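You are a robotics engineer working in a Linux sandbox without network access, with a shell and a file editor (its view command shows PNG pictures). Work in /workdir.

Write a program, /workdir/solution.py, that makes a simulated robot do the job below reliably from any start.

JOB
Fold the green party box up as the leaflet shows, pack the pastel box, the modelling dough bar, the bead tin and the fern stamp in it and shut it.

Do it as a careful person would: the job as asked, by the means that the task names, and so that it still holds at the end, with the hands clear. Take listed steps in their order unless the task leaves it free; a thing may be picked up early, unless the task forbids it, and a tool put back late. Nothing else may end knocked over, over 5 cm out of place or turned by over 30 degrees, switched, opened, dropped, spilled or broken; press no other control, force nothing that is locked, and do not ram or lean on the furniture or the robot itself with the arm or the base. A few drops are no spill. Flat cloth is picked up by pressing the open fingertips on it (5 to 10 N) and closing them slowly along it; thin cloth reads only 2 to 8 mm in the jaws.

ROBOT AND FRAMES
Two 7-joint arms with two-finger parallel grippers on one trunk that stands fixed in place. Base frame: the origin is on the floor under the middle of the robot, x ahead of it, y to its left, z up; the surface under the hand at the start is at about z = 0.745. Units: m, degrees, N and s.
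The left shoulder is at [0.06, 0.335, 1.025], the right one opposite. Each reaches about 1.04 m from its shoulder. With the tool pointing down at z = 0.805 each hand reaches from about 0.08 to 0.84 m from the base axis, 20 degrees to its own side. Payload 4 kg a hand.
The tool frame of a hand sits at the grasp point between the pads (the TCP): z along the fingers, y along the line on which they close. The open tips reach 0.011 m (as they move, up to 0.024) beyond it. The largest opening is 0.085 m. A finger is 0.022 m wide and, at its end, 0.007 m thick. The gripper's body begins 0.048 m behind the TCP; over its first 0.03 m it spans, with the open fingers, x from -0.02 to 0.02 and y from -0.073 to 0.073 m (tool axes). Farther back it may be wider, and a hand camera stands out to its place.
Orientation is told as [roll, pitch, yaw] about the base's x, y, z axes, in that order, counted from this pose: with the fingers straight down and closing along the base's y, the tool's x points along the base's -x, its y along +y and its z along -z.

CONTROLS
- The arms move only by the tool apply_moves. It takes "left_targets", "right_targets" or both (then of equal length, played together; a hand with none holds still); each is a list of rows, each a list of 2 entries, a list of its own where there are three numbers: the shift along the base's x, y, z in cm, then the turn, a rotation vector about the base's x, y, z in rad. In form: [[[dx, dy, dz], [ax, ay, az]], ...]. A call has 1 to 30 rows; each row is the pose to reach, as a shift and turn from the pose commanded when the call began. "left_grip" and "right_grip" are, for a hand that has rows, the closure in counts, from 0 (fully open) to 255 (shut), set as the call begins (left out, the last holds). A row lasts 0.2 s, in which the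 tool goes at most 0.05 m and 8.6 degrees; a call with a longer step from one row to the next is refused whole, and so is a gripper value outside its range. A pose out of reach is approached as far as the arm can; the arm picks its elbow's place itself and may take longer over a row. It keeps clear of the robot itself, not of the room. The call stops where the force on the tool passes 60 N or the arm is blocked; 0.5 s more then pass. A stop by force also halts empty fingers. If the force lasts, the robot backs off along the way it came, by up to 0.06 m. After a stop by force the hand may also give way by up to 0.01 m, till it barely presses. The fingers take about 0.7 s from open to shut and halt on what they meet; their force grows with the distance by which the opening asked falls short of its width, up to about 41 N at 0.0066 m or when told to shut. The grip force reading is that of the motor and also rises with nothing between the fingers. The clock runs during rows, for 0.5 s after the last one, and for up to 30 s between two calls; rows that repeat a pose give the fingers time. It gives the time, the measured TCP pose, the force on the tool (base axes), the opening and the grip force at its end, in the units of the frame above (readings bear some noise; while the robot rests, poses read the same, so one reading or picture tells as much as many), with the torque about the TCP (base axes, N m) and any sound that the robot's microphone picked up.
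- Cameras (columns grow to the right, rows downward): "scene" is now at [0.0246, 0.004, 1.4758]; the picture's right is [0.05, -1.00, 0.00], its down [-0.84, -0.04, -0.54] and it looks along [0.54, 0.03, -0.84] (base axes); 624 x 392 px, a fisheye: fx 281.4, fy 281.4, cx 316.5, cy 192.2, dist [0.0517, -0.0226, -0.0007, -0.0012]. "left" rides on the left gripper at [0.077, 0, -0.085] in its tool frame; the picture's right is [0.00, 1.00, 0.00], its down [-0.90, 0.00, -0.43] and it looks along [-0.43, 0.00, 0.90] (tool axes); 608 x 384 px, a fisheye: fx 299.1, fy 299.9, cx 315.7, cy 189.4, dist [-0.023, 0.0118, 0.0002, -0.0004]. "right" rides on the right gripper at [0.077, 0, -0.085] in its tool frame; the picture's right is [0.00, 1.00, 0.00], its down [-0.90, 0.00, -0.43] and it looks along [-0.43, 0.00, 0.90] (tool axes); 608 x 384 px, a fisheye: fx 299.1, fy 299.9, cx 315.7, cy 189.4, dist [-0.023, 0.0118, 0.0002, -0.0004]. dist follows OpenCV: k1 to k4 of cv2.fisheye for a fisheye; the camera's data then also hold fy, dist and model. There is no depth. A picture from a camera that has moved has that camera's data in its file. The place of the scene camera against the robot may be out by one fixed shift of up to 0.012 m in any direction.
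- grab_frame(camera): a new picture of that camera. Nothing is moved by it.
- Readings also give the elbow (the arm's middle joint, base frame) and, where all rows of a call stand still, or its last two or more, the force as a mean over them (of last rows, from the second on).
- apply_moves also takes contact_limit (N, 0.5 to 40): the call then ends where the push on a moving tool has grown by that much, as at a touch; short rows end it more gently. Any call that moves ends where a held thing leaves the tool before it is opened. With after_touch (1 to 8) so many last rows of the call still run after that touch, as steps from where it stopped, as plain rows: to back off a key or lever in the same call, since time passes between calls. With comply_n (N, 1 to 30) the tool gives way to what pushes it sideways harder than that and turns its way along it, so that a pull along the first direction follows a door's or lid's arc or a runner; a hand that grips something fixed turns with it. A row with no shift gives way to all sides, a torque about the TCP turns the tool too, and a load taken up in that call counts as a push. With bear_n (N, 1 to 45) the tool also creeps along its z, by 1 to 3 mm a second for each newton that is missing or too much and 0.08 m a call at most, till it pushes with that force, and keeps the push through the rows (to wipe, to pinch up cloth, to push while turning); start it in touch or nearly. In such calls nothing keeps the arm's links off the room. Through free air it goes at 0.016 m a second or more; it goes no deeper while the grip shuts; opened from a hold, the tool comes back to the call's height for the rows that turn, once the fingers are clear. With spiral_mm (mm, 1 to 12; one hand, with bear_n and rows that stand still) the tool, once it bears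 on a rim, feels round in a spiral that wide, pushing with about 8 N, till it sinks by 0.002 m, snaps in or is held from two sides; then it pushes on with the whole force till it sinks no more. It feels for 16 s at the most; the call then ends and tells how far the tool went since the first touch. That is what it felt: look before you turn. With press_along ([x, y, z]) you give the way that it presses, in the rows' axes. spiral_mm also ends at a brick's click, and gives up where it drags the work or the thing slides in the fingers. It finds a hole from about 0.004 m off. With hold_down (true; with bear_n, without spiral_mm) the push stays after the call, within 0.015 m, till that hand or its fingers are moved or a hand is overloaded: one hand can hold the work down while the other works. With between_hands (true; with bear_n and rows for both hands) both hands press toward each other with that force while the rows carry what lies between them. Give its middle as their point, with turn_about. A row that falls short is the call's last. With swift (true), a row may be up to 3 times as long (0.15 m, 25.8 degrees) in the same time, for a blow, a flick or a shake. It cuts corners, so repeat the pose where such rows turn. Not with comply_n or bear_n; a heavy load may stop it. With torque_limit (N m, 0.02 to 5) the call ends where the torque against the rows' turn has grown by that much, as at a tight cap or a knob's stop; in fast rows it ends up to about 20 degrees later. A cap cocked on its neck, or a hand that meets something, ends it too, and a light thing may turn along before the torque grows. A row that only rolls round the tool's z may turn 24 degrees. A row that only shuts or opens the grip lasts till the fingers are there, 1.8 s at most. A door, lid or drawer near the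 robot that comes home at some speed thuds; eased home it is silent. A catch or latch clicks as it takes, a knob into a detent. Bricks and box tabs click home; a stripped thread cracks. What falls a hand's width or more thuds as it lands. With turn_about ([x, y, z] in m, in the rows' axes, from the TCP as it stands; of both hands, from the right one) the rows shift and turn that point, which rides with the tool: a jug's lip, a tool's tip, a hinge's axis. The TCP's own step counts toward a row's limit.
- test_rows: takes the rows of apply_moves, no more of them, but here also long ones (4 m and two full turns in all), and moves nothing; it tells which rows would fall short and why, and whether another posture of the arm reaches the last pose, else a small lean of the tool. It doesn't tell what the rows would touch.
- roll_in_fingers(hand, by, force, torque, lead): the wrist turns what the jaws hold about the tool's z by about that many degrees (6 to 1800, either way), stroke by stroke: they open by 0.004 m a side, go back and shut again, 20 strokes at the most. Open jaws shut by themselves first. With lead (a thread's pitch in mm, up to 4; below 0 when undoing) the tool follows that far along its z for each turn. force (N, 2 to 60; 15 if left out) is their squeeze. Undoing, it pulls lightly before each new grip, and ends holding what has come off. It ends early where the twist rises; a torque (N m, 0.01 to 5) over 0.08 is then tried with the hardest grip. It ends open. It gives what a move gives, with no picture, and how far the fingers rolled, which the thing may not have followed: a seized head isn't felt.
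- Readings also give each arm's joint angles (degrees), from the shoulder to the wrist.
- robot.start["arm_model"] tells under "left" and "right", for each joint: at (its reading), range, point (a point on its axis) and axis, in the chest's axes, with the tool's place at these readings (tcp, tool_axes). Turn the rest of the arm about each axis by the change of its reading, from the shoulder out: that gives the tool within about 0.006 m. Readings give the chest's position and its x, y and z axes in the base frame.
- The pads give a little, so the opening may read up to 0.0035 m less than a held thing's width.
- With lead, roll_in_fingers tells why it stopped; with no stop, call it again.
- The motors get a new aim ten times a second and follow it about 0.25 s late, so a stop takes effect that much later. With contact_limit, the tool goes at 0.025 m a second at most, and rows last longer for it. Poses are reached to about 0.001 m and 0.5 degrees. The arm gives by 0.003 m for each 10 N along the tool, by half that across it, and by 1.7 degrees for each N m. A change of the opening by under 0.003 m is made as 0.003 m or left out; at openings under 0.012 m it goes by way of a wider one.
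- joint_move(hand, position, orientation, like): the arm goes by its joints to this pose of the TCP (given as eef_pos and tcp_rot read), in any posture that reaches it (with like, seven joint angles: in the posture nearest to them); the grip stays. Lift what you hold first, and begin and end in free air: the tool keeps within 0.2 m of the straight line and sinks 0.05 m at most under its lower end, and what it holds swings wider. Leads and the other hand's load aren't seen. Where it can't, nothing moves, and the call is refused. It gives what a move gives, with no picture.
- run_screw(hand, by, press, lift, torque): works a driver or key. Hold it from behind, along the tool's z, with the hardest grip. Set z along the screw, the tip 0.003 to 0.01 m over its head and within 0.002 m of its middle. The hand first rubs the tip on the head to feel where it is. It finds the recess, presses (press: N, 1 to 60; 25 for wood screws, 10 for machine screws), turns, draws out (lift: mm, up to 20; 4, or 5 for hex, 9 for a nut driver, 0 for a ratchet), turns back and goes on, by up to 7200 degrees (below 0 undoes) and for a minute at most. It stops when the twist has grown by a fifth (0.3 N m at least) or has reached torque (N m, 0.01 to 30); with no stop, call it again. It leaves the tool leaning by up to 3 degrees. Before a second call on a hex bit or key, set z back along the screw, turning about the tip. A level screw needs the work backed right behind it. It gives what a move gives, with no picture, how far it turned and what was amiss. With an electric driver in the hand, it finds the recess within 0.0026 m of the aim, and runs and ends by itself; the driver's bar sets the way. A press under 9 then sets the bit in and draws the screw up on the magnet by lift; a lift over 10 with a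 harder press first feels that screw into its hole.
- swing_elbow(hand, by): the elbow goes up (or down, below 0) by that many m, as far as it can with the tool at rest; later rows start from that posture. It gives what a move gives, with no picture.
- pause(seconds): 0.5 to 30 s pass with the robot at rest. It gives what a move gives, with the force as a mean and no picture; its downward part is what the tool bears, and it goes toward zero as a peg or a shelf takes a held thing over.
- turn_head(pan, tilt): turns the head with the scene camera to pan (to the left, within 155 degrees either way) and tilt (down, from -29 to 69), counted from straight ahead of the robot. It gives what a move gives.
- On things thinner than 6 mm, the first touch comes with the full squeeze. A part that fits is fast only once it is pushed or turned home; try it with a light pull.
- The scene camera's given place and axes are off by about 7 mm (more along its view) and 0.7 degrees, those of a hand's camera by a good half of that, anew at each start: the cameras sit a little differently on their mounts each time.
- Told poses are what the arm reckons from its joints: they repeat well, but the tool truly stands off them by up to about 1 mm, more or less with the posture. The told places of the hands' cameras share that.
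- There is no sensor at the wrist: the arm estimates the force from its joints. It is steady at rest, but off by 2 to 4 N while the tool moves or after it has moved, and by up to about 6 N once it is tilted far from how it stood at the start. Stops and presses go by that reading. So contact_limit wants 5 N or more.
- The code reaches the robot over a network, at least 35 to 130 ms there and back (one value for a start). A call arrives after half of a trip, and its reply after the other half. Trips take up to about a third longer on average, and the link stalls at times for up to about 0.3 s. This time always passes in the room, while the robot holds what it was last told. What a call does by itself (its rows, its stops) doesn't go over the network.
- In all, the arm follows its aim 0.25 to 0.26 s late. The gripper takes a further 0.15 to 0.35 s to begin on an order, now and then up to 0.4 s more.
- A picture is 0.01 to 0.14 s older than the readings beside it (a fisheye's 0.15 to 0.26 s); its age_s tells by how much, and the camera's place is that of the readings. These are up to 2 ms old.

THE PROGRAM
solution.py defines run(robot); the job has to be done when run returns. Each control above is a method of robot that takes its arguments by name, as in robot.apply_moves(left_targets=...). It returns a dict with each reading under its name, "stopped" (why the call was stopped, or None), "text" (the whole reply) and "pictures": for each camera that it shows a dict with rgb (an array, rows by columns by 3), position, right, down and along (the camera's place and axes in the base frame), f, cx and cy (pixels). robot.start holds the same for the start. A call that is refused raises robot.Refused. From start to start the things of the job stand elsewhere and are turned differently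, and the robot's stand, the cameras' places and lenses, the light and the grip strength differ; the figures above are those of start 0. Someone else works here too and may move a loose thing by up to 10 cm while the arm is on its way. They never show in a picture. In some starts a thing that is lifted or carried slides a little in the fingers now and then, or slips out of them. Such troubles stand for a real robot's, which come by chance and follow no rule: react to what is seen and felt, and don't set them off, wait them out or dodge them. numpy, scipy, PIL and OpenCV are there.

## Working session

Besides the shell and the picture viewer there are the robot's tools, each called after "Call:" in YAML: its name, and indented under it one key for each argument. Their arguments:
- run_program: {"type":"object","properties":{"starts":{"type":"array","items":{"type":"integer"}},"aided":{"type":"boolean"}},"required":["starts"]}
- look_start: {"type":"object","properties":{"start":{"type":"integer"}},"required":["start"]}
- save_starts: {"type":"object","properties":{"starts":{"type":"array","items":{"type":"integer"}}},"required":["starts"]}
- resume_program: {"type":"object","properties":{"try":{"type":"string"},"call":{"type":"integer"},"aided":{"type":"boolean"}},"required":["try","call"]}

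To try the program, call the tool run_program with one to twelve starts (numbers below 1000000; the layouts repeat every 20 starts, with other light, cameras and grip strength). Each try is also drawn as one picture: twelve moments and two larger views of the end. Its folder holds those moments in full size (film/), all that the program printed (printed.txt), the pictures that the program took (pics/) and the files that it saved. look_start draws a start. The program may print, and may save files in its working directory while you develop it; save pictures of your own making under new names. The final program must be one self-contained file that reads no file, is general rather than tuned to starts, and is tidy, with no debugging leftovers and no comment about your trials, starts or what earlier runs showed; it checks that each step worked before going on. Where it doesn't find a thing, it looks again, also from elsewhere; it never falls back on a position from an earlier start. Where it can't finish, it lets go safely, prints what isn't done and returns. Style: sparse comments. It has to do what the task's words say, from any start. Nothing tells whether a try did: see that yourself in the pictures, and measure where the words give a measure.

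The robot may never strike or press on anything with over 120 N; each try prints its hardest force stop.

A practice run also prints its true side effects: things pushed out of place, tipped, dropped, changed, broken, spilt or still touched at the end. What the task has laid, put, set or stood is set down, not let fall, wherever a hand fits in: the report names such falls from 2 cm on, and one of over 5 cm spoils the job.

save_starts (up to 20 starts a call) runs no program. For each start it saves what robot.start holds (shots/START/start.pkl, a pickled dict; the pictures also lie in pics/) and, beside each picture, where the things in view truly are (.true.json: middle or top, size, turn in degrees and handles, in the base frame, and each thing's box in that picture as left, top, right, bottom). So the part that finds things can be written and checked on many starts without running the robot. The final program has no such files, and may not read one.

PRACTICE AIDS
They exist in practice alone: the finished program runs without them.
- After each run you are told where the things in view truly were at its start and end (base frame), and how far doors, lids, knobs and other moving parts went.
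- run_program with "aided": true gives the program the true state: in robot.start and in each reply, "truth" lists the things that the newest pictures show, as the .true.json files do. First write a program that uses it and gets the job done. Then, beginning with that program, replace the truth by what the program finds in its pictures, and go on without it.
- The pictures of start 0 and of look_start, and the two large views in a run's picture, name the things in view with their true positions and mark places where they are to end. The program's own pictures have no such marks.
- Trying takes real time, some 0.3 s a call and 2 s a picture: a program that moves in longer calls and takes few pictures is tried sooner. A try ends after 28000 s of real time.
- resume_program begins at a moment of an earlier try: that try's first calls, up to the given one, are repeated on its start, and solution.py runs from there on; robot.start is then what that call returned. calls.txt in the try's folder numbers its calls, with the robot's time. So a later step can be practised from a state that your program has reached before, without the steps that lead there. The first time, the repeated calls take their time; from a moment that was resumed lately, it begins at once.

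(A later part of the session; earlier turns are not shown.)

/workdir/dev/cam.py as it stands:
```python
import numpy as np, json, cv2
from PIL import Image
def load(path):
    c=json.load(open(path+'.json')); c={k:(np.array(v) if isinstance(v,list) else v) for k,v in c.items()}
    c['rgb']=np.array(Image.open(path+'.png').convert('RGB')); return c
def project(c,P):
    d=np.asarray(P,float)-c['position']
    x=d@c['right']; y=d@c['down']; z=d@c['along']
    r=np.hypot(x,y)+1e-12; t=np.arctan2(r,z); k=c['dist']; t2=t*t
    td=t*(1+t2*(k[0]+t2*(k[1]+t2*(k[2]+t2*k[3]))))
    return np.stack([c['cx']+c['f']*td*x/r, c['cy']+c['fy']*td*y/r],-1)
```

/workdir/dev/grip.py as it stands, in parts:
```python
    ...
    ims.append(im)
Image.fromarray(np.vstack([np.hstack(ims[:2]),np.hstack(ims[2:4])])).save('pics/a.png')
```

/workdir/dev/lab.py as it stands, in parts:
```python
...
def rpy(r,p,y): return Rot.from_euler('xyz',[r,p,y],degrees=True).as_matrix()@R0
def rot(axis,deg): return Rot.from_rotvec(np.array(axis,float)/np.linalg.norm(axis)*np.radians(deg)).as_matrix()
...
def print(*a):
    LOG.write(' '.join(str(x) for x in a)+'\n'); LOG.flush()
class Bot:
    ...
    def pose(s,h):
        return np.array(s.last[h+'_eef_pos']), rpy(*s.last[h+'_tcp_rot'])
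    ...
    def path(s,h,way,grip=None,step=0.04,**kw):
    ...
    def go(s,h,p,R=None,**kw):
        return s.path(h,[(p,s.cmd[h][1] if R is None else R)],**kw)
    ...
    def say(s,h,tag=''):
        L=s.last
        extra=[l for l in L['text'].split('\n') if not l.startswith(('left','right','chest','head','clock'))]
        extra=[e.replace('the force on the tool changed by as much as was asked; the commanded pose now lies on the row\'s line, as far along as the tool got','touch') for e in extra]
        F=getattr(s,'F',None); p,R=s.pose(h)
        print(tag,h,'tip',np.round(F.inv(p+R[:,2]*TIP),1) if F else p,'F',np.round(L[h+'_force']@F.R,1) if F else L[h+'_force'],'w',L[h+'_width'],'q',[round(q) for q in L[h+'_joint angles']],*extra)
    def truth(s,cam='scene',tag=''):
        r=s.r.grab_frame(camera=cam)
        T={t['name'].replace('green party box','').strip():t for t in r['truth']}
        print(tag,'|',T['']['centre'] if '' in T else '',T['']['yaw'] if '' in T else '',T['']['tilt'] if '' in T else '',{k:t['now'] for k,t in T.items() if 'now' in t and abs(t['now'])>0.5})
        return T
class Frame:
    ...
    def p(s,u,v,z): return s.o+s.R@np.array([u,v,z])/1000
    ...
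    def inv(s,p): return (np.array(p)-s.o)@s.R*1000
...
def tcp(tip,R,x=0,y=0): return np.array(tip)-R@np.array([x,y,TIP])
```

Call:
run_program:
  starts: [19]
  aided: true

```text
start 19: the program ran to its end; ended at 58 s after 31 calls; force stops 0; side effects: party box is still touched; picture: runs/005_start19/film.png
truly, at the start (base frame, m): green party box middle [0.453, 0.192, 0.746], turned -84.0 degrees; pastel box middle [0.511, -0.138, 0.762], turned -13.0 degrees; green party box inside top [0.457, 0.193, 0.748], turned -84.0 degrees; modelling dough bar middle [0.599, -0.16, 0.763], turned -20.0 degrees; bead tin middle [0.483, -0.226, 0.762], turned -21.0 degrees; fern stamp middle [0.572, -0.252, 0.763], turned -10.0 degrees; green party box right back ear middle [0.555, 0.08, 0.746], turned to 0.0 degrees (shut 90.0, open 0.0); green party box back wall middle [0.543, 0.202, 0.746], turned to -0.0 degrees (shut 90.0, open 0.0); green party box right outer wall middle [0.467, 0.065, 0.746], turned to 0.0 degrees (shut 90.0, open 0.0); green party box right wall top middle [0.471, 0.032, 0.746], turned to 0.0 degrees (shut 90.0, open 0.0); green party box right lid wing middle [0.645, 0.104, 0.746], turned to 0.0 degrees (shut 90.0, open 0.0); green party box lid middle [0.632, 0.212, 0.746], turned to -0.0 degrees (shut 90.0, open 0.0); green party box right inner wall middle [0.474, 0.0, 0.746], turned to 0.0 degrees (shut 90.0, open 0.0); green party box right front ear middle [0.377, 0.061, 0.746], turned to -0.0 degrees (shut 90.0, open 0.0); green party box front wall middle [0.363, 0.182, 0.746], turned to 0.0 degrees (shut 90.0, open 0.0); green party box left back ear middle [0.528, 0.324, 0.746], turned to 0.0 degrees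 (shut 90.0, open 0.0)
truly, at the end (base frame, m): green party box middle [0.454, 0.194, 0.746], turned -84.0 degrees; pastel box middle [0.511, -0.138, 0.762], turned -13.0 degrees; green party box inside top [0.458, 0.195, 0.748], turned -84.0 degrees; modelling dough bar middle [0.599, -0.16, 0.763], turned -20.0 degrees; bead tin middle [0.483, -0.226, 0.762], turned -21.0 degrees; fern stamp middle [0.572, -0.252, 0.763], turned -10.0 degrees; green party box right outer wall middle [0.468, 0.067, 0.746], turned to 0.0 degrees (shut 90.0, open 0.0); green party box right back ear middle [0.556, 0.083, 0.747], turned to 0.0 degrees (shut 90.0, open 0.0); green party box front wall middle [0.364, 0.185, 0.747], turned to 0.4 degrees (shut 90.0, open 0.0); green party box right wall top middle [0.471, 0.035, 0.747], turned to -0.0 degrees (shut 90.0, open 0.0); green party box back wall middle [0.544, 0.204, 0.746], turned to 0.0 degrees (shut 90.0, open 0.0); green party box left front ear middle [0.351, 0.306, 0.747], turned to -0.0 degrees (shut 90.0, open 0.0); green party box right inner wall middle [0.475, 0.002, 0.747], turned to -0.0 degrees (shut 90.0, open 0.0); green party box right front ear middle [0.378, 0.063, 0.747], turned to 0.0 degrees (shut 90.0, open 0.0); green party box right lid wing middle [0.646, 0.106, 0.746], turned to 0.0 degrees (shut 90.0, open 0.0); green party box lid middle [0.633, 0.214, 0.747], turned to -0.0 degrees (shut 90.0, open 0.0)
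truly, parts that move: green party box right back ear turns from 90 (shut) to 0 (open) degrees: 0 at the start, 0 to 0 on the way, 0 at the end; green party box back wall turns from 90 (shut) to 0 (open) degrees: -0 at the start, -0 to -0 on the way, 0 at the end; green party box right outer wall turns from 90 (shut) to 0 (open) degrees: 0 at the start, 0 to 0 on the way, 0 at the end; green party box right wall top turns from 90 (shut) to 0 (open) degrees: 0 at the start, 0 to 0 on the way, -0 at the end; green party box right lid wing turns from 90 (shut) to 0 (open) degrees: 0 at the start, 0 to 0 on the way, 0 at the end; green party box lid turns from 90 (shut) to 0 (open) degrees: -0 at the start, -0 to -0 on the way, -0 at the end; green party box right inner wall turns from 90 (shut) to 0 (open) degrees: 0 at the start, 0 to 0 on the way, -0 at the end; green party box right front ear turns from 90 (shut) to 0 (open) degrees: -0 at the start, -0 to -0 on the way, 0 at the end
```

```bash
cd /workdir; ./L
```

```text
/workdir/runs/005_start19/
 right tip [65.3 30.1 60.7] F [ 0.4  0.3 -0.2] w 0.0 q [13, 60, -53, 78, 38, 48, 120]
 right tip [64.6 30.4  5.5] F [ 1.  -1.   0.2] w 0.0 q [14, 64, -50, 80, 41, 43, 119]
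 right tip [64.2 30.9  3.9] F [ 4.  -2.   8.6] w 0.0 q [14, 64, -50, 80, 41, 42, 119]
  !2.1mm 0.2deg left tip [ -44.4 -136.6   -0.1] F [ 0.6 -0.2  1.2] w 0.0 q [13, 32, -13, 138, 32, 13, 118] stopped in row 6 (left hand): touch
 left tip [ -44.4 -136.6   -0.1] F [ 0.6 -0.2  1.2] w 0.0 q [13, 32, -13, 138, 32, 13, 118] stopped in row 6 (left hand): touch
 left tip [ -45.2 -135.6    0.2] F [-0.7 -1.5  0.2] w 0.0 q [12, 32, -14, 138, 32, 14, 119]
 right tip [63.3 31.1  3.7] F [ 6.3 -2.4 14.3] w 0.0 q [14, 64, -50, 80, 41, 42, 119]
  !3.7mm 0.6deg left tip [ -46.2 -130.7    0.9] F [ 0.4 -1.4  3.7] w 0.0 q [10, 32, -15, 136, 32, 15, 120] stopped in row 10 (left hand): touch
 left tip [ -46.2 -130.7    0.9] F [ 0.4 -1.4  3.7] w 0.0 q [10, 32, -15, 136, 32, 15, 120] stopped in row 10 (left hand): touch
[ -46.1926 -119.4864    0.9   ]
 | [0.454, 0.194, 0.746] -84.0 0 {}
 left tip [ -44.1 -128.5   14.2] F [ 2.7 -1.2 -0.8] w 0.0 q [10, 30, -17, 136, 31, 17, 120]
 | [0.454, 0.194, 0.746] -84.0 0 {}
 left tip [ -44.7 -114.7   39.9] F [-0.9 -0.8  0.1] w 0.0 q [3, 26, -24, 133, 26, 25, 125]
 | [0.454, 0.194, 0.746] -84.0 0 {}
 left tip [-44.  -73.5  39.9] F [0.6 0.  1.2] w 0.0 q [-1, 30, -25, 126, 26, 29, 130]
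 | [0.454, 0.194, 0.746] -84.0 0 {}
 left tip [ -44.3 -135.9   39.7] F [ 0.5  1.6 -0.1] w 0.0 q [5, 25, -24, 136, 28, 23, 122]
 | [0.454, 0.194, 0.746] -84.0 0 {}
 | [0.454, 0.194, 0.746] -84.0 0 {}
 left tip [-44.7 -56.1  34.5] F [ 0.4 -1.6  0.9] w 0.0 q [-2, 32, -25, 124, 27, 30, 130]
 | [0.454, 0.194, 0.746] -84.0 0 {}
 left tip [ -44.4 -135.8   35. ] F [1.5 1.2 1.3] w 0.0 q [5, 26, -23, 136, 29, 22, 121]
 | [0.454, 0.194, 0.746] -84.0 0 {}
 left tip [-44.4 -40.7  29.5] F [ 0.8 -1.4  0.4] w 0.0 q [-2, 33, -24, 121, 27, 30, 131]
 | [0.454, 0.194, 0.746] -84.0 0 {}
 left tip [ -44.4 -135.7   34.7] F [ 0.9 -0.3  2.1] w 0.0 q [5, 26, -23, 136, 29, 22, 121]
 | [0.454, 0.194, 0.746] -84.0 0 {}
 | [0.454, 0.194, 0.746] -84.0 0 {}
```

```bash
cd /workdir; cat dev/lab.py > solution.py; cat >> solution.py <<'EOF'
def run(robot):
    b=Bot(robot)
    b.F=F=Frame(robot.start['truth'][0])
    Rb=rot([0,0,1],F.yaw+90)
    Rl=Rb@rpy(0,0,0)
    b.go('left',tcp(F.p(-85,-125,100),Rl,-0.011),Rl,grip=255)
    Rr=Rb@rpy(20,0,0)
    b.go('right',tcp(F.p(65,30,60),Rr),Rr,grip=255); b.say('right')
    b.go('right',tcp(F.p(65,30,5),Rr),Rr); b.say('right')
    b.go('right',tcp(F.p(65,30,-2),Rr),Rr,step=0.002); b.say('right')
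    b.F=F=Frame(b.truth()[''])
    b.go('left',tcp(F.p(-45,-125,60),Rl,-0.011),Rl,grip=255)
    b.go('left',tcp(F.p(-45,-125,8),Rl,-0.011),Rl)
    b.go('left',tcp(F.p(-45,-124,0),Rl,-0.011),Rl,step=0.002); b.say('left')
    for v in (-121,-119,-118,-117):
        b.go('left',tcp(F.p(-45,v,0),Rl,-0.011),Rl,step=0.001); b.say('left'); b.say('right')
    b.truth()
    r=55.5
    def at(a): return tcp(F.p(-45,-61.5-r*np.cos(np.radians(a)),r*np.sin(np.radians(a))),Rl,-0.011),Rl
    b.path('left',[at(a) for a in range(1,6,1)]); b.say('left'); b.truth()
    b.path('left',[at(a) for a in range(6,16,2)]); b.say('left'); b.truth()
    b.path('left',[at(a) for a in range(16,46,3)]); b.say('left'); b.truth()
    b.go('left',tcp(F.p(-45,-61.5-1.5,40),Rl,-0.011),Rl,step=0.005); b.say('left'); b.truth()
    b.go('left',tcp(F.p(-45,-125,40),Rl,-0.011),Rl,step=0.01); b.say('left'); b.truth()
    robot.pause(seconds=5); b.truth()
    b.go('left',tcp(F.p(-45,-125,30),Rl,-0.011),Rl)
    b.go('left',tcp(F.p(-45,-45,35),Rl,-0.011),Rl,step=0.005); b.say('left'); b.truth()
    b.go('left',tcp(F.p(-45,-125,35),Rl,-0.011),Rl,step=0.01); b.say('left'); b.truth()
    b.go('left',tcp(F.p(-45,-30,30),Rl,-0.011),Rl,step=0.005,contact_limit=10); b.say('left'); b.truth()
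    b.go('left',tcp(F.p(-45,-125,35),Rl,-0.011),Rl,step=0.01); b.say('left'); b.truth()
    robot.pause(seconds=10); b.truth()
EOF
```

```text
(no output)
```

Call:
run_program:
  starts: [19]
  aided: true

```text
start 19: the program ran to its end; ended at 61 s after 36 calls; force stops 0; side effects: party box is still touched; picture: runs/006_start19/film.png
truly, at the start (base frame, m): green party box middle [0.453, 0.192, 0.746], turned -84.0 degrees; pastel box middle [0.511, -0.138, 0.762], turned -13.0 degrees; green party box inside top [0.457, 0.193, 0.748], turned -84.0 degrees; modelling dough bar middle [0.599, -0.16, 0.763], turned -20.0 degrees; bead tin middle [0.483, -0.226, 0.762], turned -21.0 degrees; fern stamp middle [0.572, -0.252, 0.763], turned -10.0 degrees; green party box right back ear middle [0.555, 0.08, 0.746], turned to 0.0 degrees (shut 90.0, open 0.0); green party box back wall middle [0.543, 0.202, 0.746], turned to -0.0 degrees (shut 90.0, open 0.0); green party box right outer wall middle [0.467, 0.065, 0.746], turned to 0.0 degrees (shut 90.0, open 0.0); green party box right wall top middle [0.471, 0.032, 0.746], turned to 0.0 degrees (shut 90.0, open 0.0); green party box right lid wing middle [0.645, 0.104, 0.746], turned to 0.0 degrees (shut 90.0, open 0.0); green party box lid middle [0.632, 0.212, 0.746], turned to -0.0 degrees (shut 90.0, open 0.0); green party box right inner wall middle [0.474, 0.0, 0.746], turned to 0.0 degrees (shut 90.0, open 0.0); green party box right front ear middle [0.377, 0.061, 0.746], turned to -0.0 degrees (shut 90.0, open 0.0); green party box front wall middle [0.363, 0.182, 0.746], turned to 0.0 degrees (shut 90.0, open 0.0); green party box left back ear middle [0.528,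 0.324, 0.746], turned to 0.0 degrees (shut 90.0, open 0.0)
truly, at the end (base frame, m): green party box middle [0.455, 0.193, 0.746], turned -84.0 degrees; pastel box middle [0.511, -0.138, 0.762], turned -13.0 degrees; green party box inside top [0.459, 0.194, 0.748], turned -84.0 degrees; modelling dough bar middle [0.599, -0.16, 0.763], turned -20.0 degrees; bead tin middle [0.483, -0.226, 0.762], turned -21.0 degrees; fern stamp middle [0.572, -0.252, 0.763], turned -10.0 degrees; green party box right outer wall middle [0.468, 0.066, 0.746], turned to 0.0 degrees (shut 90.0, open 0.0); green party box right back ear middle [0.556, 0.08, 0.747], turned to 0.0 degrees (shut 90.0, open 0.0); green party box front wall middle [0.364, 0.184, 0.747], turned to 1.3 degrees (shut 90.0, open 0.0); green party box right wall top middle [0.471, 0.033, 0.747], turned to -0.0 degrees (shut 90.0, open 0.0); green party box back wall middle [0.545, 0.202, 0.746], turned to 0.0 degrees (shut 90.0, open 0.0); green party box left front ear middle [0.353, 0.306, 0.747], turned to -0.0 degrees (shut 90.0, open 0.0); green party box right inner wall middle [0.474, 0.001, 0.747], turned to -0.0 degrees (shut 90.0, open 0.0); green party box right front ear middle [0.378, 0.063, 0.747], turned to 0.0 degrees (shut 90.0, open 0.0); green party box right lid wing middle [0.646, 0.103, 0.747], turned to 0.0 degrees (shut 90.0, open 0.0); green party box lid middle [0.634, 0.211, 0.747], turned to -0.0 degrees (shut 90.0, open 0.0)
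truly, parts that move: green party box right back ear turns from 90 (shut) to 0 (open) degrees: 0 at the start, 0 to 0 on the way, 0 at the end; green party box back wall turns from 90 (shut) to 0 (open) degrees: -0 at the start, -0 to -0 on the way, 0 at the end; green party box right outer wall turns from 90 (shut) to 0 (open) degrees: 0 at the start, 0 to 0 on the way, 0 at the end; green party box right wall top turns from 90 (shut) to 0 (open) degrees: 0 at the start, 0 to 0 on the way, -0 at the end; green party box right lid wing turns from 90 (shut) to 0 (open) degrees: 0 at the start, 0 to 0 on the way, 0 at the end; green party box lid turns from 90 (shut) to 0 (open) degrees: -0 at the start, -0 to -0 on the way, -0 at the end; green party box right inner wall turns from 90 (shut) to 0 (open) degrees: 0 at the start, 0 to 0 on the way, -0 at the end; green party box right front ear turns from 90 (shut) to 0 (open) degrees: -0 at the start, -0 to -0 on the way, 0 at the end
```

```bash
cd /workdir; ./L
```

```text
/workdir/runs/006_start19/
 right tip [65.3 30.1 60.7] F [ 0.4  0.3 -0.2] w 0.0 q [13, 60, -53, 78, 38, 48, 120]
 right tip [64.6 30.4  5.5] F [ 1.  -1.   0.2] w 0.0 q [14, 64, -50, 80, 41, 43, 119]
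  !5.9mm 0.1deg right tip [64.8 30.5  3.8] F [ 2.7 -2.8 10.2] w 0.0 q [14, 64, -50, 80, 41, 42, 119]
 right tip [64.8 30.5  3.8] F [ 2.7 -2.8 10.2] w 0.0 q [14, 64, -50, 80, 41, 42, 119]
 | [0.453, 0.192, 0.746] -84.0 0 {}
 left tip [ -44.9 -136.    -0.1] F [-0.7  0.3  1.9] w 0.0 q [13, 32, -13, 138, 32, 13, 118]
 left tip [ -44.5 -132.7    0.3] F [-0.2 -0.2  0.9] w 0.0 q [12, 32, -14, 138, 32, 13, 119]
 right tip [64.7 30.6  3.8] F [ 2.5 -2.6 10.2] w 0.0 q [14, 64, -50, 80, 41, 42, 119]
 left tip [ -44.7 -131.4    0.4] F [-0.6 -2.9  1. ] w 0.0 q [12, 32, -14, 137, 32, 14, 119]
 right tip [64.7 30.6  3.8] F [ 2.3 -2.3 10.1] w 0.0 q [14, 64, -50, 80, 41, 42, 119]
 left tip [ -45.1 -130.8    0.5] F [-0.7 -3.8  2.3] w 0.0 q [12, 32, -14, 137, 32, 14, 119]
 right tip [64.4 31.1  3.8] F [ 2.1 -1.6  9.6] w 0.0 q [14, 64, -50, 80, 41, 42, 119]
 left tip [ -45.8 -129.7    0.2] F [ 2.5 -4.8  2.8] w 0.0 q [11, 32, -14, 137, 32, 14, 119]
 right tip [64.  31.5  4. ] F [ 0.6 -0.6  9.4] w 0.0 q [14, 64, -50, 80, 41, 42, 119]
 | [0.454, 0.193, 0.746] -84.0 0 {}
 left tip [ -45.3 -128.     4.6] F [0.8 0.4 1.1] w 0.0 q [10, 31, -15, 137, 32, 15, 120]
 | [0.455, 0.193, 0.746] -84.0 0 {'front wall': 1.3}
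 left tip [ -45.1 -126.4   13.8] F [-1.2 -0.5 -0.7] w 0.0 q [9, 30, -17, 136, 29, 17, 122]
 | [0.455, 0.193, 0.746] -84.0 0 {'front wall': 1.3}
 left tip [ -44.9 -113.2   38. ] F [1.1 1.1 0.1] w 0.0 q [3, 27, -23, 132, 25, 24, 127]
 | [0.455, 0.193, 0.746] -84.0 0 {'front wall': 1.3}
 left tip [-45.1 -73.8  39.8] F [ 0.6 -1.1 -0.4] w 0.0 q [-1, 30, -24, 126, 25, 29, 131]
 | [0.455, 0.193, 0.746] -84.0 0 {'front wall': 1.3}
 left tip [ -45.1 -136.1   40.2] F [0.3 2.4 0.1] w 0.0 q [5, 25, -23, 136, 26, 23, 124]
 | [0.455, 0.193, 0.746] -84.0 0 {'front wall': 1.3}
 | [0.455, 0.193, 0.746] -84.0 0 {'front wall': 1.3}
 left tip [-45.3 -56.8  34.7] F [-2.5  0.8  0.7] w 0.0 q [-1, 32, -24, 124, 25, 30, 132]
 | [0.455, 0.193, 0.746] -84.0 0 {'front wall': 1.3}
 left tip [ -45.4 -136.1   34.7] F [-0.3  2.6 -0.1] w 0.0 q [6, 26, -22, 136, 27, 21, 123]
 | [0.455, 0.193, 0.746] -84.0 0 {'front wall': 1.3}
 left tip [-44.8 -40.8  29.9] F [ 0.8 -1.6  0.3] w 0.0 q [-2, 33, -24, 121, 26, 30, 133]
 | [0.455, 0.193, 0.746] -84.0 0 {'front wall': 1.3}
 left tip [ -45.  -136.4   35.5] F [ 0.2  0.2 -0.2] w 0.0 q [5, 26, -22, 136, 27, 22, 123]
 | [0.455, 0.193, 0.746] -84.0 0 {'front wall': 1.3}
 | [0.455, 0.193, 0.746] -84.0 0 {'front wall': 1.3}
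```

```bash
cd /workdir; python3 - <<'EOF'
s=open('dev/lab.py').read()
s=s.replace("""        r=s.r.grab_frame(camera=cam)
""","""        r=s.r.grab_frame(camera=cam) if cam else s.last
""")
open('dev/lab.py','w').write(s)
EOF
cat dev/lab.py > solution.py; cat >> solution.py <<'EOF'
def run(robot):
    b=Bot(robot)
    b.F=F=Frame(robot.start['truth'][0])
    Rb=rot([0,0,1],F.yaw+90)
    Rl=Rb@rpy(0,0,0)
    b.go('left',tcp(F.p(-85,-125,100),Rl,-0.011),Rl,grip=255)
    Rr=Rb@rpy(20,0,0)
    b.go('right',tcp(F.p(50,30,60),Rr),Rr,grip=255); b.say('right')
    b.go('right',tcp(F.p(50,30,5),Rr),Rr); b.say('right')
    b.go('right',tcp(F.p(50,30,-9),Rr),Rr,step=0.002); b.say('right')
    b.F=F=Frame(b.truth()[''])
    b.go('left',tcp(F.p(-45,-125,60),Rl,-0.011),Rl,grip=255)
    b.go('left',tcp(F.p(-45,-125,8),Rl,-0.011),Rl)
    b.go('left',tcp(F.p(-45,-124,0),Rl,-0.011),Rl,step=0.002); b.say('left')
    for v in (-119,-117,-115):
        b.go('left',tcp(F.p(-45,v,0),Rl,-0.011),Rl,step=0.001); b.say('left'); b.say('right')
    b.truth()
    r=53.5
    def at(a): return tcp(F.p(-45,-61.5-r*np.cos(np.radians(a)),r*np.sin(np.radians(a))),Rl,-0.011),Rl
    for a in (2,4,7,10,15,20,25,30,35,40,45):
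        b.path('left',[at(a)],step=0.002); b.say('left'); b.truth(None)
    b.truth()
    b.go('left',tcp(F.p(-45,-61.5-1.5,40),Rl,-0.011),Rl,step=0.005); b.say('left'); b.truth(None)
    b.go('left',tcp(F.p(-45,-125,40),Rl,-0.011),Rl,step=0.01); b.say('left'); b.truth(None)
    b.last=robot.pause(seconds=5); b.truth(None)
    b.go('left',tcp(F.p(-45,-125,30),Rl,-0.011),Rl)
    b.go('left',tcp(F.p(-45,-45,35),Rl,-0.011),Rl,step=0.005); b.say('left'); b.truth(None)
    b.go('left',tcp(F.p(-45,-125,35),Rl,-0.011),Rl,step=0.01); b.say('left'); b.truth(None)
    b.go('left',tcp(F.p(-45,-30,30),Rl,-0.011),Rl,step=0.005,contact_limit=10); b.say('left'); b.truth(None)
    b.go('left',tcp(F.p(-45,-125,35),Rl,-0.011),Rl,step=0.01); b.say('left'); b.truth(None)
    robot.pause(seconds=10); b.truth()
EOF
```

```text
(no output)
```

Call:
run_program:
  starts: [19]
  aided: true

```text
start 19: the program ran to its end; ended at 66 s after 34 calls; force stops 0; side effects: party box is still touched; picture: runs/007_start19/film.png
truly, at the start (base frame, m): green party box middle [0.453, 0.192, 0.746], turned -84.0 degrees; pastel box middle [0.511, -0.138, 0.762], turned -13.0 degrees; green party box inside top [0.457, 0.193, 0.748], turned -84.0 degrees; modelling dough bar middle [0.599, -0.16, 0.763], turned -20.0 degrees; bead tin middle [0.483, -0.226, 0.762], turned -21.0 degrees; fern stamp middle [0.572, -0.252, 0.763], turned -10.0 degrees; green party box right back ear middle [0.555, 0.08, 0.746], turned to 0.0 degrees (shut 90.0, open 0.0); green party box back wall middle [0.543, 0.202, 0.746], turned to -0.0 degrees (shut 90.0, open 0.0); green party box right outer wall middle [0.467, 0.065, 0.746], turned to 0.0 degrees (shut 90.0, open 0.0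); green party box right wall top middle [0.471, 0.032, 0.746], turned to 0.0 degrees (shut 90.0, open 0.0); green party box right lid wing middle [0.645, 0.104, 0.746], turned to 0.0 degrees (shut 90.0, open 0.0); green party box lid middle [0.632, 0.212, 0.746], turned to -0.0 degrees (shut 90.0, open 0.0); green party box right inner wall middle [0.474, 0.0, 0.746], turned to 0.0 degrees (shut 90.0, open 0.0); green party box right front ear middle [0.377, 0.061, 0.746], turned to -0.0 degrees (shut 90.0, open 0.0); green party box front wall middle [0.363, 0.182, 0.746], turned to 0.0 degrees (shut 90.0, open 0.0); green party box left back ear middle [0.528, 0.324, 0.746], turned to 0.0 degrees (shut 90.0, open 0.0)
truly, at the end (base frame, m): green party box middle [0.455, 0.194, 0.746], turned -84.0 degrees; pastel box middle [0.511, -0.138, 0.762], turned -13.0 degrees; green party box inside top [0.459, 0.195, 0.748], turned -84.0 degrees; modelling dough bar middle [0.599, -0.16, 0.763], turned -20.0 degrees; bead tin middle [0.483, -0.226, 0.762], turned -21.0 degrees; fern stamp middle [0.572, -0.252, 0.763], turned -10.0 degrees; green party box right outer wall middle [0.469, 0.067, 0.747], turned to 0.0 degrees (shut 90.0, open 0.0); green party box front wall middle [0.365, 0.185, 0.747], turned to 1.2 degrees (shut 90.0, open 0.0); green party box back wall middle [0.546, 0.204, 0.746], turned to 0.0 degrees (shut 90.0, open 0.0); green party box right back ear middle [0.557, 0.082, 0.747], turned to 0.0 degrees (shut 90.0, open 0.0); green party box right wall top middle [0.472, 0.034, 0.747], turned to -0.0 degrees (shut 90.0, open 0.0); green party box left front ear middle [0.353, 0.306, 0.747], turned to 0.0 degrees (shut 90.0, open 0.0); green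 party box right front ear middle [0.379, 0.063, 0.747], turned to 0.0 degrees (shut 90.0, open 0.0); green party box right inner wall middle [0.475, 0.002, 0.747], turned to -0.0 degrees (shut 90.0, open 0.0); green party box right lid wing middle [0.647, 0.105, 0.746], turned to 0.0 degrees (shut 90.0, open 0.0); green party box lid middle [0.635, 0.213, 0.747], turned to -0.0 degrees (shut 90.0, open 0.0)
truly, parts that move: green party box right back ear turns from 90 (shut) to 0 (open) degrees: 0 at the start, 0 to 0 on the way, 0 at the end; green party box back wall turns from 90 (shut) to 0 (open) degrees: -0 at the start, -0 to -0 on the way, 0 at the end; green party box right outer wall turns from 90 (shut) to 0 (open) degrees: 0 at the start, 0 to 0 on the way, 0 at the end; green party box right wall top turns from 90 (shut) to 0 (open) degrees: 0 at the start, 0 to 0 on the way, -0 at the end; green party box right lid wing turns from 90 (shut) to 0 (open) degrees: 0 at the start, 0 to 0 on the way, 0 at the end; green party box lid turns from 90 (shut) to 0 (open) degrees: -0 at the start, -0 to -0 on the way, -0 at the end; green party box right inner wall turns from 90 (shut) to 0 (open) degrees: 0 at the start, 0 to 0 on the way, -0 at the end; green party box right front ear turns from 90 (shut) to 0 (open) degrees: -0 at the start, -0 to -0 on the way, 0 at the end
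```

```bash
cd /workdir; ./L | sed 's/ w 0.0 q.*\]//'
```

```text
/workdir/runs/007_start19/
 right tip [50.3 30.  60.3] F [-0.6  0.1  0.3]
 right tip [49.8 30.3  5.6] F [ 1.1 -0.7  0. ]
  !12.6mm 0.2deg right tip [50.6 31.   3.5] F [ 6.2 -6.1 19.3]
 right tip [50.6 31.   3.5] F [ 6.2 -6.1 19.3]
 | [0.453, 0.192, 0.746] -84.0 0 {}
 left tip [ -44.8 -135.8    0.3] F [0.5 1.1 2.1]
 left tip [ -44.9 -131.3    0.7] F [ 0.9 -2.9  1.2]
 right tip [50.3 31.2  3.6] F [ 5.6 -5.5 19.1]
  !2.2mm 0.1deg left tip [ -45.7 -130.1   -0.2] F [-0.4 -4.1  4. ]
 left tip [ -45.7 -130.1   -0.2] F [-0.4 -4.1  4. ]
 right tip [49.7 31.9  3.7] F [ 4.3 -3.9 18.2]
  !3.6mm 0.2deg left tip [ -46.1 -129.5   -0.1] F [-0.5 -5.2  4.4]
 left tip [ -46.1 -129.5   -0.1] F [-0.5 -5.2  4.4]
 right tip [49.5 32.5  3.7] F [ 3.1 -3.2 17.3]
 | [0.455, 0.194, 0.746] -84.0 0 {}
  !3.3mm 0.2deg left tip [ -46.3 -129.1    1.5] F [ 1.2 -5.7 -0.4]
 left tip [ -46.3 -129.1    1.5] F [ 1.2 -5.7 -0.4]
 | [0.455, 0.194, 0.746] -84.0 0 {'front wall': 1.3}
  !3.4mm 0.2deg left tip [ -46.  -129.1    2.7] F [ 1.2 -4.5 -1. ]
 left tip [ -46.  -129.1    2.7] F [ 1.2 -4.5 -1. ]
 | [0.455, 0.194, 0.746] -84.0 0 {'front wall': 2.1}
 left tip [ -44.9 -125.9    6.5] F [ 0.4 -1.2 -0.1]
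 | [0.455, 0.194, 0.746] -84.0 0 {'front wall': 1.2}
 left tip [ -44.9 -125.1    9.6] F [-1.5 -0.6 -0.9]
 | [0.455, 0.194, 0.746] -84.0 0 {'front wall': 1.2}
 left tip [ -44.6 -124.1   14.2] F [-0.1  0.1 -1.9]
 | [0.455, 0.194, 0.746] -84.0 0 {'front wall': 1.2}
 left tip [ -44.8 -122.9   18.7] F [1.5 0.7 0.7]
 | [0.455, 0.194, 0.746] -84.0 0 {'front wall': 1.2}
 left tip [ -45.4 -121.1   23. ] F [ 3.6 -1.3 -0.4]
 | [0.455, 0.194, 0.746] -84.0 0 {'front wall': 1.2}
 left tip [ -44.9 -119.    27.1] F [-0.3 -1.2 -2. ]
 | [0.455, 0.194, 0.746] -84.0 0 {'front wall': 1.2}
 left tip [ -44.9 -116.4   31. ] F [-0.  -1.1  0.6]
 | [0.455, 0.194, 0.746] -84.0 0 {'front wall': 1.2}
 left tip [ -44.4 -114.    34.5] F [-0.5  0.1  1.8]
 | [0.455, 0.194, 0.746] -84.0 0 {'front wall': 1.2}
 left tip [ -44.6 -110.8   37.8] F [-0.1 -0.6  1.2]
 | [0.455, 0.194, 0.746] -84.0 0 {'front wall': 1.2}
 | [0.455, 0.194, 0.746] -84.0 0 {'front wall': 1.2}
 left tip [-44.8 -74.1  39.8] F [ 1.1 -1.2  1.5]
 | [0.455, 0.194, 0.746] -84.0 0 {'front wall': 1.2}
 left tip [ -45.4 -136.5   40.6] F [ 0.9  1.3 -0.3]
 | [0.455, 0.194, 0.746] -84.0 0 {'front wall': 1.2}
 | [0.455, 0.194, 0.746] -84.0 0 {'front wall': 1.2}
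 left tip [-44.6 -56.2  35.1] F [ 0.8 -2.2  1.6]
 | [0.455, 0.194, 0.746] -84.0 0 {'front wall': 1.2}
 left tip [ -44.9 -135.9   35.7] F [ 0.4 -1.   0.6]
 | [0.455, 0.194, 0.746] -84.0 0 {'front wall': 1.2}
 left tip [-44.8 -41.3  30.6] F [ 0.5 -1.7 -0.9]
 | [0.455, 0.194, 0.746] -84.0 0 {'front wall': 1.2}
 left tip [ -45.4 -136.7   35.1] F [ 0.4 -0.6 -1. ]
 | [0.455, 0.194, 0.746] -84.0 0 {'front wall': 1.2}
 | [0.455, 0.194, 0.746] -84.0 0 {'front wall': 1.2}
```

```bash
cd /workdir; cat dev/lab.py > solution.py; cat >> solution.py <<'EOF'
def run(robot):
    b=Bot(robot)
    b.F=F=Frame(robot.start['truth'][0])
    Rb=rot([0,0,1],F.yaw+90)
    Rl=Rb@rpy(0,0,0)
    b.go('left',tcp(F.p(-85,-125,100),Rl,-0.011),Rl,grip=255)
    Rr=Rb@rpy(20,0,0)
    b.go('right',tcp(F.p(40,30,60),Rr),Rr,grip=255)
    b.go('right',tcp(F.p(40,30,5),Rr),Rr)
    b.go('right',tcp(F.p(40,30,-16),Rr),Rr,step=0.003)
    b.truth()
    def ang(): return [t['now'] for t in b.last['truth'] if t['name'].endswith('front wall')]
    for name,R,ox,oy,zl,push in [('side',Rb@rpy(0,0,0),-0.011,0,0,5),('side-lean3',Rb@rpy(0,-3,0),-0.011,0,1.1,5),
                              ('back',Rb@rpy(0,0,90),0,-0.0065,0,5),('back-lean5',Rb@rot([0,1,0],-5)@rpy(0,0,90),0,-0.0065,1.1,5),
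                              ('corner',Rb@rpy(0,0,45),-0.011,-0.0065,0,5)]:
        b.F=F=Frame(b.last['truth'][0])
        P=lambda v,z:(tcp(F.p(-45,v,z+zl),R,ox,oy),R)
        b.path('left',[P(-126,60),P(-126,6)])
        b.path('left',[P(-126,-1)],step=0.002)
        b.path('left',[P(-119.5+push,-1)],step=0.002); b.say('left',name)
        r=58-push
        b.path('left',[P(-61.5-r*np.cos(a),r*np.sin(a)) for a in np.radians([8,16,24])]); b.say('left'); a=ang()
        b.last=robot.pause(seconds=1); a+=ang()
        b.path('left',[P(-130,22)]); a+=ang()
        print('====',name,a)
        b.path('left',[P(-130,70),P(-100,70),P(-100,-1)],step=0.02); b.path('left',[P(-100,60)]); print(ang())
EOF
```

```text
(no output)
```

Call:
run_program:
  starts: [19]
  aided: true

```text
start 19: the program ran to its end; ended at 72 s after 45 calls; force stops 0; side effects: party box is still touched; picture: runs/008_start19/film.png
truly, at the start (base frame, m): green party box middle [0.453, 0.192, 0.746], turned -84.0 degrees; pastel box middle [0.511, -0.138, 0.762], turned -13.0 degrees; green party box inside top [0.457, 0.193, 0.748], turned -84.0 degrees; modelling dough bar middle [0.599, -0.16, 0.763], turned -20.0 degrees; bead tin middle [0.483, -0.226, 0.762], turned -21.0 degrees; fern stamp middle [0.572, -0.252, 0.763], turned -10.0 degrees; green party box right back ear middle [0.555, 0.08, 0.746], turned to 0.0 degrees (shut 90.0, open 0.0); green party box back wall middle [0.543, 0.202, 0.746], turned to -0.0 degrees (shut 90.0, open 0.0); green party box right outer wall middle [0.467, 0.065, 0.746], turned to 0.0 degrees (shut 90.0, open 0.0); green party box right wall top middle [0.471, 0.032, 0.746], turned to 0.0 degrees (shut 90.0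, open 0.0); green party box right lid wing middle [0.645, 0.104, 0.746], turned to 0.0 degrees (shut 90.0, open 0.0); green party box lid middle [0.632, 0.212, 0.746], turned to -0.0 degrees (shut 90.0, open 0.0); green party box right inner wall middle [0.474, 0.0, 0.746], turned to 0.0 degrees (shut 90.0, open 0.0); green party box right front ear middle [0.377, 0.061, 0.746], turned to -0.0 degrees (shut 90.0, open 0.0); green party box front wall middle [0.363, 0.182, 0.746], turned to 0.0 degrees (shut 90.0, open 0.0); green party box left back ear middle [0.528, 0.324, 0.746], turned to 0.0 degrees (shut 90.0, open 0.0)
truly, at the end (base frame, m): green party box middle [0.458, 0.196, 0.746], turned -85.0 degrees; pastel box middle [0.511, -0.138, 0.762], turned -13.0 degrees; green party box inside top [0.462, 0.197, 0.748], turned -85.0 degrees; modelling dough bar middle [0.599, -0.16, 0.763], turned -20.0 degrees; bead tin middle [0.483, -0.226, 0.762], turned -21.0 degrees; fern stamp middle [0.572, -0.252, 0.763], turned -10.0 degrees; green party box back wall middle [0.549, 0.204, 0.746], turned to 0.0 degrees (shut 90.0, open 0.0); green party box right outer wall middle [0.468, 0.069, 0.747], turned to 0.1 degrees (shut 90.0, open 0.0); green party box front wall middle [0.367, 0.189, 0.746], turned to 0.0 degrees (shut 90.0, open 0.0); green party box right back ear middle [0.557, 0.082, 0.747], turned to 0.0 degrees (shut 90.0, open 0.0); green party box left front ear middle [0.359, 0.311, 0.747], turned to 0.8 degrees (shut 90.0, open 0.0); green party box right wall top middle [0.471, 0.036, 0.747], turned to -0.0 degrees (shut 90.0, open 0.0); green party box right front ear middle [0.378, 0.067, 0.747], turned to 0.1 degrees (shut 90.0, open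 0.0); green party box right inner wall middle [0.473, 0.004, 0.747], turned to -0.0 degrees (shut 90.0, open 0.0); green party box lid middle [0.638, 0.211, 0.747], turned to 0.0 degrees (shut 90.0, open 0.0); green party box right lid wing middle [0.648, 0.102, 0.747], turned to -0.0 degrees (shut 90.0, open 0.0)
truly, parts that move: green party box right back ear turns from 90 (shut) to 0 (open) degrees: 0 at the start, 0 to 0 on the way, 0 at the end; green party box back wall turns from 90 (shut) to 0 (open) degrees: -0 at the start, -0 to -0 on the way, 0 at the end; green party box right outer wall turns from 90 (shut) to 0 (open) degrees: 0 at the start, 0 to 0.1 on the way, 0.1 at the end; green party box right wall top turns from 90 (shut) to 0 (open) degrees: 0 at the start, 0 to 0 on the way, -0 at the end; green party box right lid wing turns from 90 (shut) to 0 (open) degrees: 0 at the start, 0 to 0 on the way, -0 at the end; green party box lid turns from 90 (shut) to 0 (open) degrees: -0 at the start, -0 to 0.1 on the way, 0 at the end; green party box right inner wall turns from 90 (shut) to 0 (open) degrees: 0 at the start, 0 to 0 on the way, -0 at the end; green party box right front ear turns from 90 (shut) to 0 (open) degrees: -0 at the start, -0 to 0.1 on the way, 0.1 at the end
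```

```bash
cd /workdir; ./L | sed 's/ w 0.0 q.*\]//' | grep -v '!'
```

```text
/workdir/runs/008_start19/
 | [0.453, 0.193, 0.746] -84.0 0 {}
side left tip [ -46.6 -129.6   -0.1] F [ 0.9 -8.4  5.1]
 left tip [ -45.5 -120.6   21.8] F [-0.4 -0.6 -0.6]
==== side [1.0, 1.0, 1.0]
[0.0]
side-lean3 left tip [ -45.7 -130.2    0.2] F [  1.4 -11.7   5.2]
 left tip [ -45.4 -120.2   22.3] F [ 1.  -0.1 -0.4]
==== side-lean3 [0.8, 0.8, 0.8]
[0.0]
back left tip [ -45.2 -125.6   -0.1] F [ 3.8 -9.9  4.6]
 left tip [ -45.  -115.7   21.8] F [-0.2  0.5 -1.8]
==== back [0.0, 0.0, 0.0]
[0.0]
back-lean5 left tip [ -44.9 -123.4    1.7] F [ 0.7 -7.5  7.1]
 left tip [ -44.5 -116.    22.9] F [-0.1 -2.2 -0.9]
==== back-lean5 [0.0, 0.0, 0.0]
[0.0]
corner left tip [ -41.7 -130.7   -0.1] F [ 2.7 -7.6  3.4]
 left tip [ -42.2 -122.1   21.7] F [-0.8  1.2  0. ]
==== corner [-0.0, 0.0, 0.0]
[0.0]
```

```bash
cd /workdir; cat > dev/tops.py <<'EOF'
import sys,pickle; sys.path.insert(0,'dev')
from cam import *
s=230
y,x=np.meshgrid(np.arange(0.95,-0.75,-1/s),np.arange(1.15,-0.02,-1/s))
ims=[]
for n in range(20):
    c=pickle.load(open(f'shots/{n}/start.pkl','rb'))['pictures']['scene']
    px=project(c,np.stack([x,y,0*x+0.746],-1)).astype(np.float32)
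    im=cv2.remap(c['rgb'],px[...,0],px[...,1],cv2.INTER_LINEAR)
    P=lambda X,Y:(int((0.95-Y)*s),int((1.15-X)*s))
    for X in np.arange(0.1,1.1,0.1):
        for Y in np.arange(-0.7,0.95,0.1): cv2.circle(im,P(X,Y),1 if abs(Y)>0.01 else 2,(255,0,0),-1)
    for Y in(0.335,-0.335): cv2.circle(im,P(0.06,Y),4,(0,0,255),-1); cv2.circle(im,P(0.06,Y),int(0.73*s),(0,0,255),1)
    cv2.putText(im,str(n),(4,20),0,0.7,(255,255,0),2)
    ims.append(im)
Image.fromarray(np.vstack([np.hstack(ims[i:i+4]) for i in range(0,20,4)])).save('pics/a.png')
EOF
python3 dev/tops.py
```

```text
(no output)
```

View /workdir/pics/a.png

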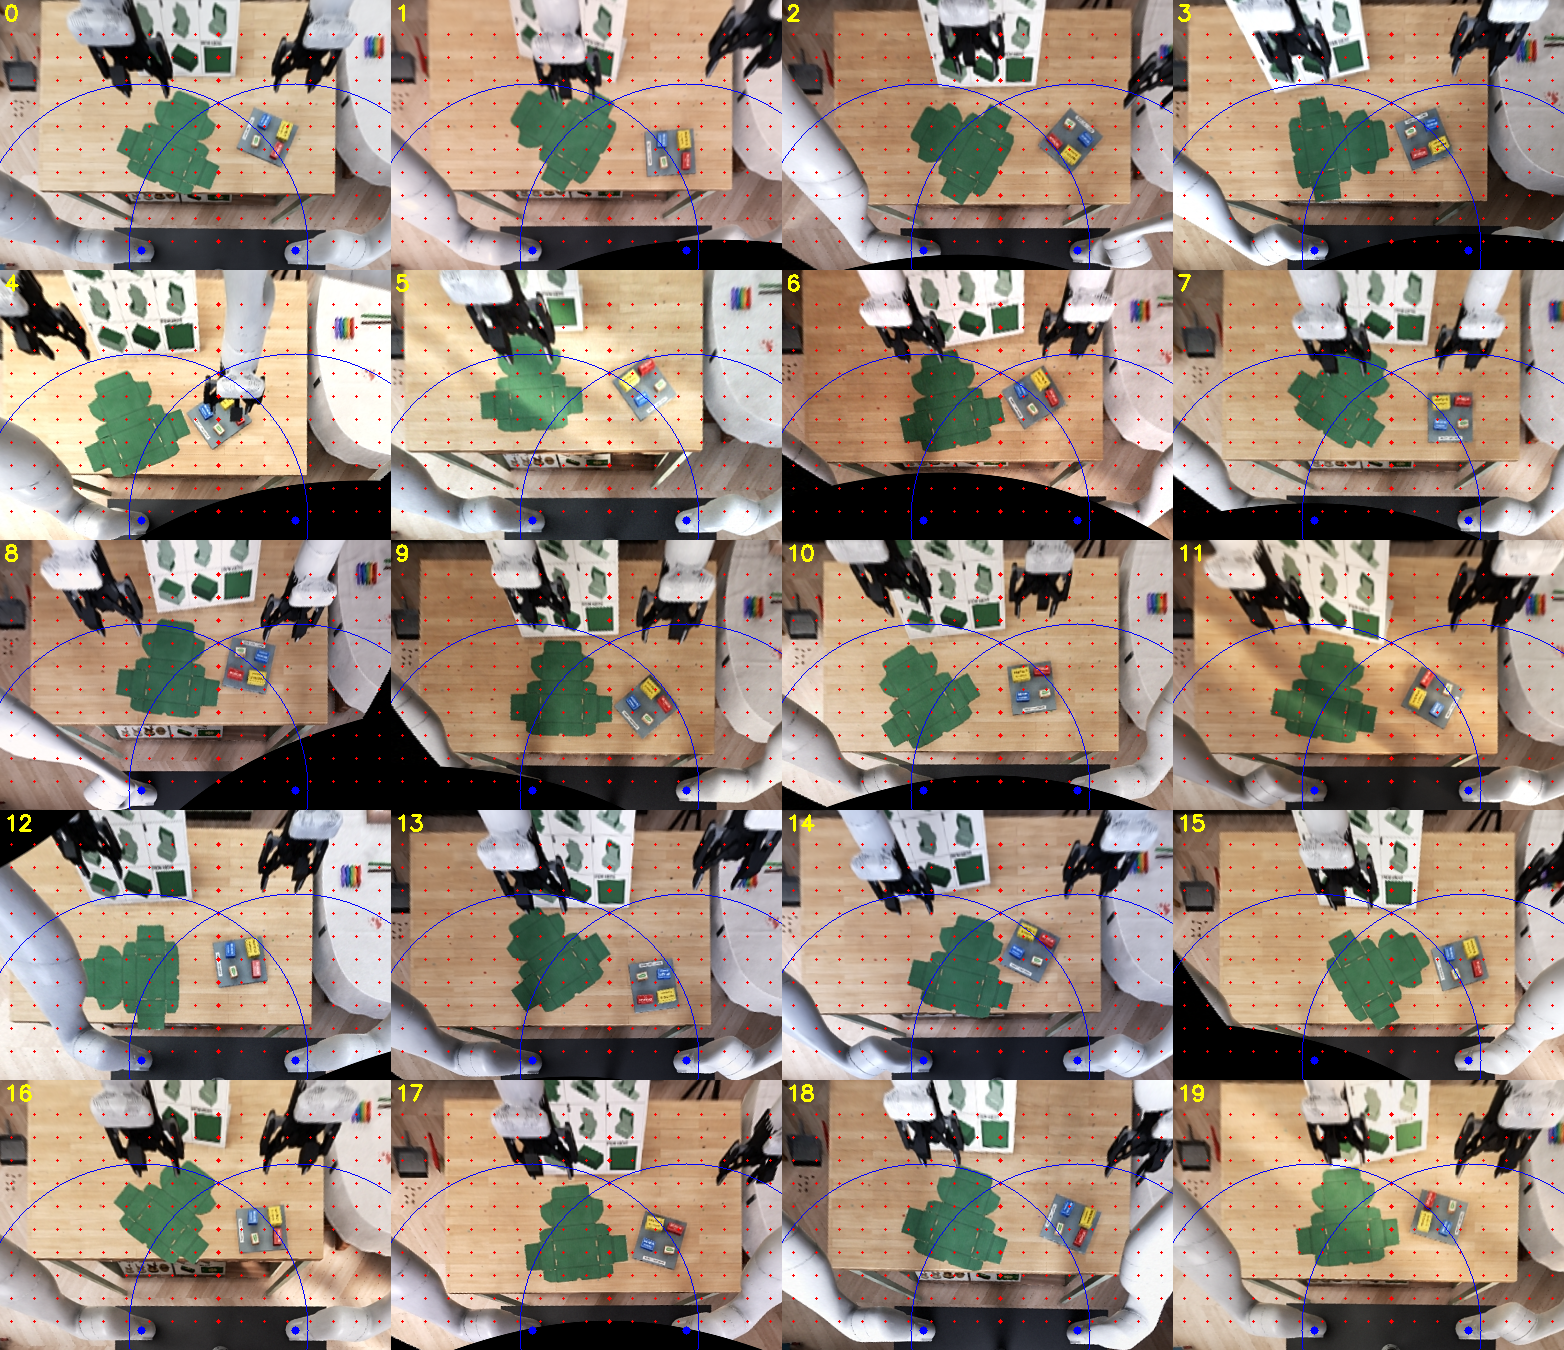

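```bash
cd /workdir
cat dev/lab.py > solution.py; cat >> solution.py <<'EOF'
def run(robot):
    b=Bot(robot)
    b.F=F=Frame(robot.start['truth'][0])
    Rb=rot([0,0,1],F.yaw+90)
    Rl=Rb@rpy(0,0,0)
    b.go('left',tcp(F.p(-85,-125,100),Rl,-0.011),Rl,grip=0)
    Rr=Rb@rpy(30,0,0)
    b.go('right',tcp(F.p(70,30,60),Rr),Rr,grip=255)
    b.go('right',tcp(F.p(70,30,5),Rr),Rr)
    b.go('right',tcp(F.p(70,30,-16),Rr),Rr,step=0.003)
    b.truth()
    def ang(): return [t['now'] for t in b.last['truth'] if t['name'].endswith('front wall')]
    for lean,push in [(3,5),(8,5),(14,5),(20,5)]:
        R=Rb@rot([0,1,0],-lean)@rpy(0,0,90); zl=6.5*np.sin(np.radians(lean))
        b.F=F=Frame(b.last['truth'][0])
        P=lambda v,z:(F.p(-65,v,z+zl)-R@[0,0.0426,0.011],R)
        b.path('left',[P(-126,60),P(-126,6)])
        b.path('left',[P(-126,-1)],step=0.002); b.say('left')
        b.path('left',[P(-119.5+push,-1)],step=0.002); b.say('left',lean)
        p,Rm=b.pose('left'); print(F.inv(p+Rm@[0,0.0426,0.011]))
        r=58-push
        b.path('left',[P(-61.5-r*np.cos(a),r*np.sin(a)) for a in np.radians([3,6,9,12])]); b.say('left'); a=ang()
        b.path('left',[P(-61.5-r*np.cos(a),r*np.sin(a)) for a in np.radians([15,20,25,30])]); b.say('left'); a+=ang()
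        b.last=robot.pause(seconds=1); a+=ang()
        b.path('left',[P(-135,26)]); a+=ang()
        print('====',lean,a)
        b.path('left',[P(-135,70),P(-100,70),P(-100,-1)],step=0.02); b.path('left',[P(-100,60)]); print(ang())
    R=Rb@rpy(0,0,90)
    b.go('left',tcp(F.p(-65,-40,30),R),R,grip=255)
    b.go('left',tcp(F.p(-65,-40,-1),R),R,step=0.003); b.say('left')
    for v in (-30,-20,-10,-20,-30,-40):
        b.go('left',tcp(F.p(-65,v,-1),R),R,step=0.003); b.say('left'); b.truth(None)
EOF
```

```text
(no output)
```

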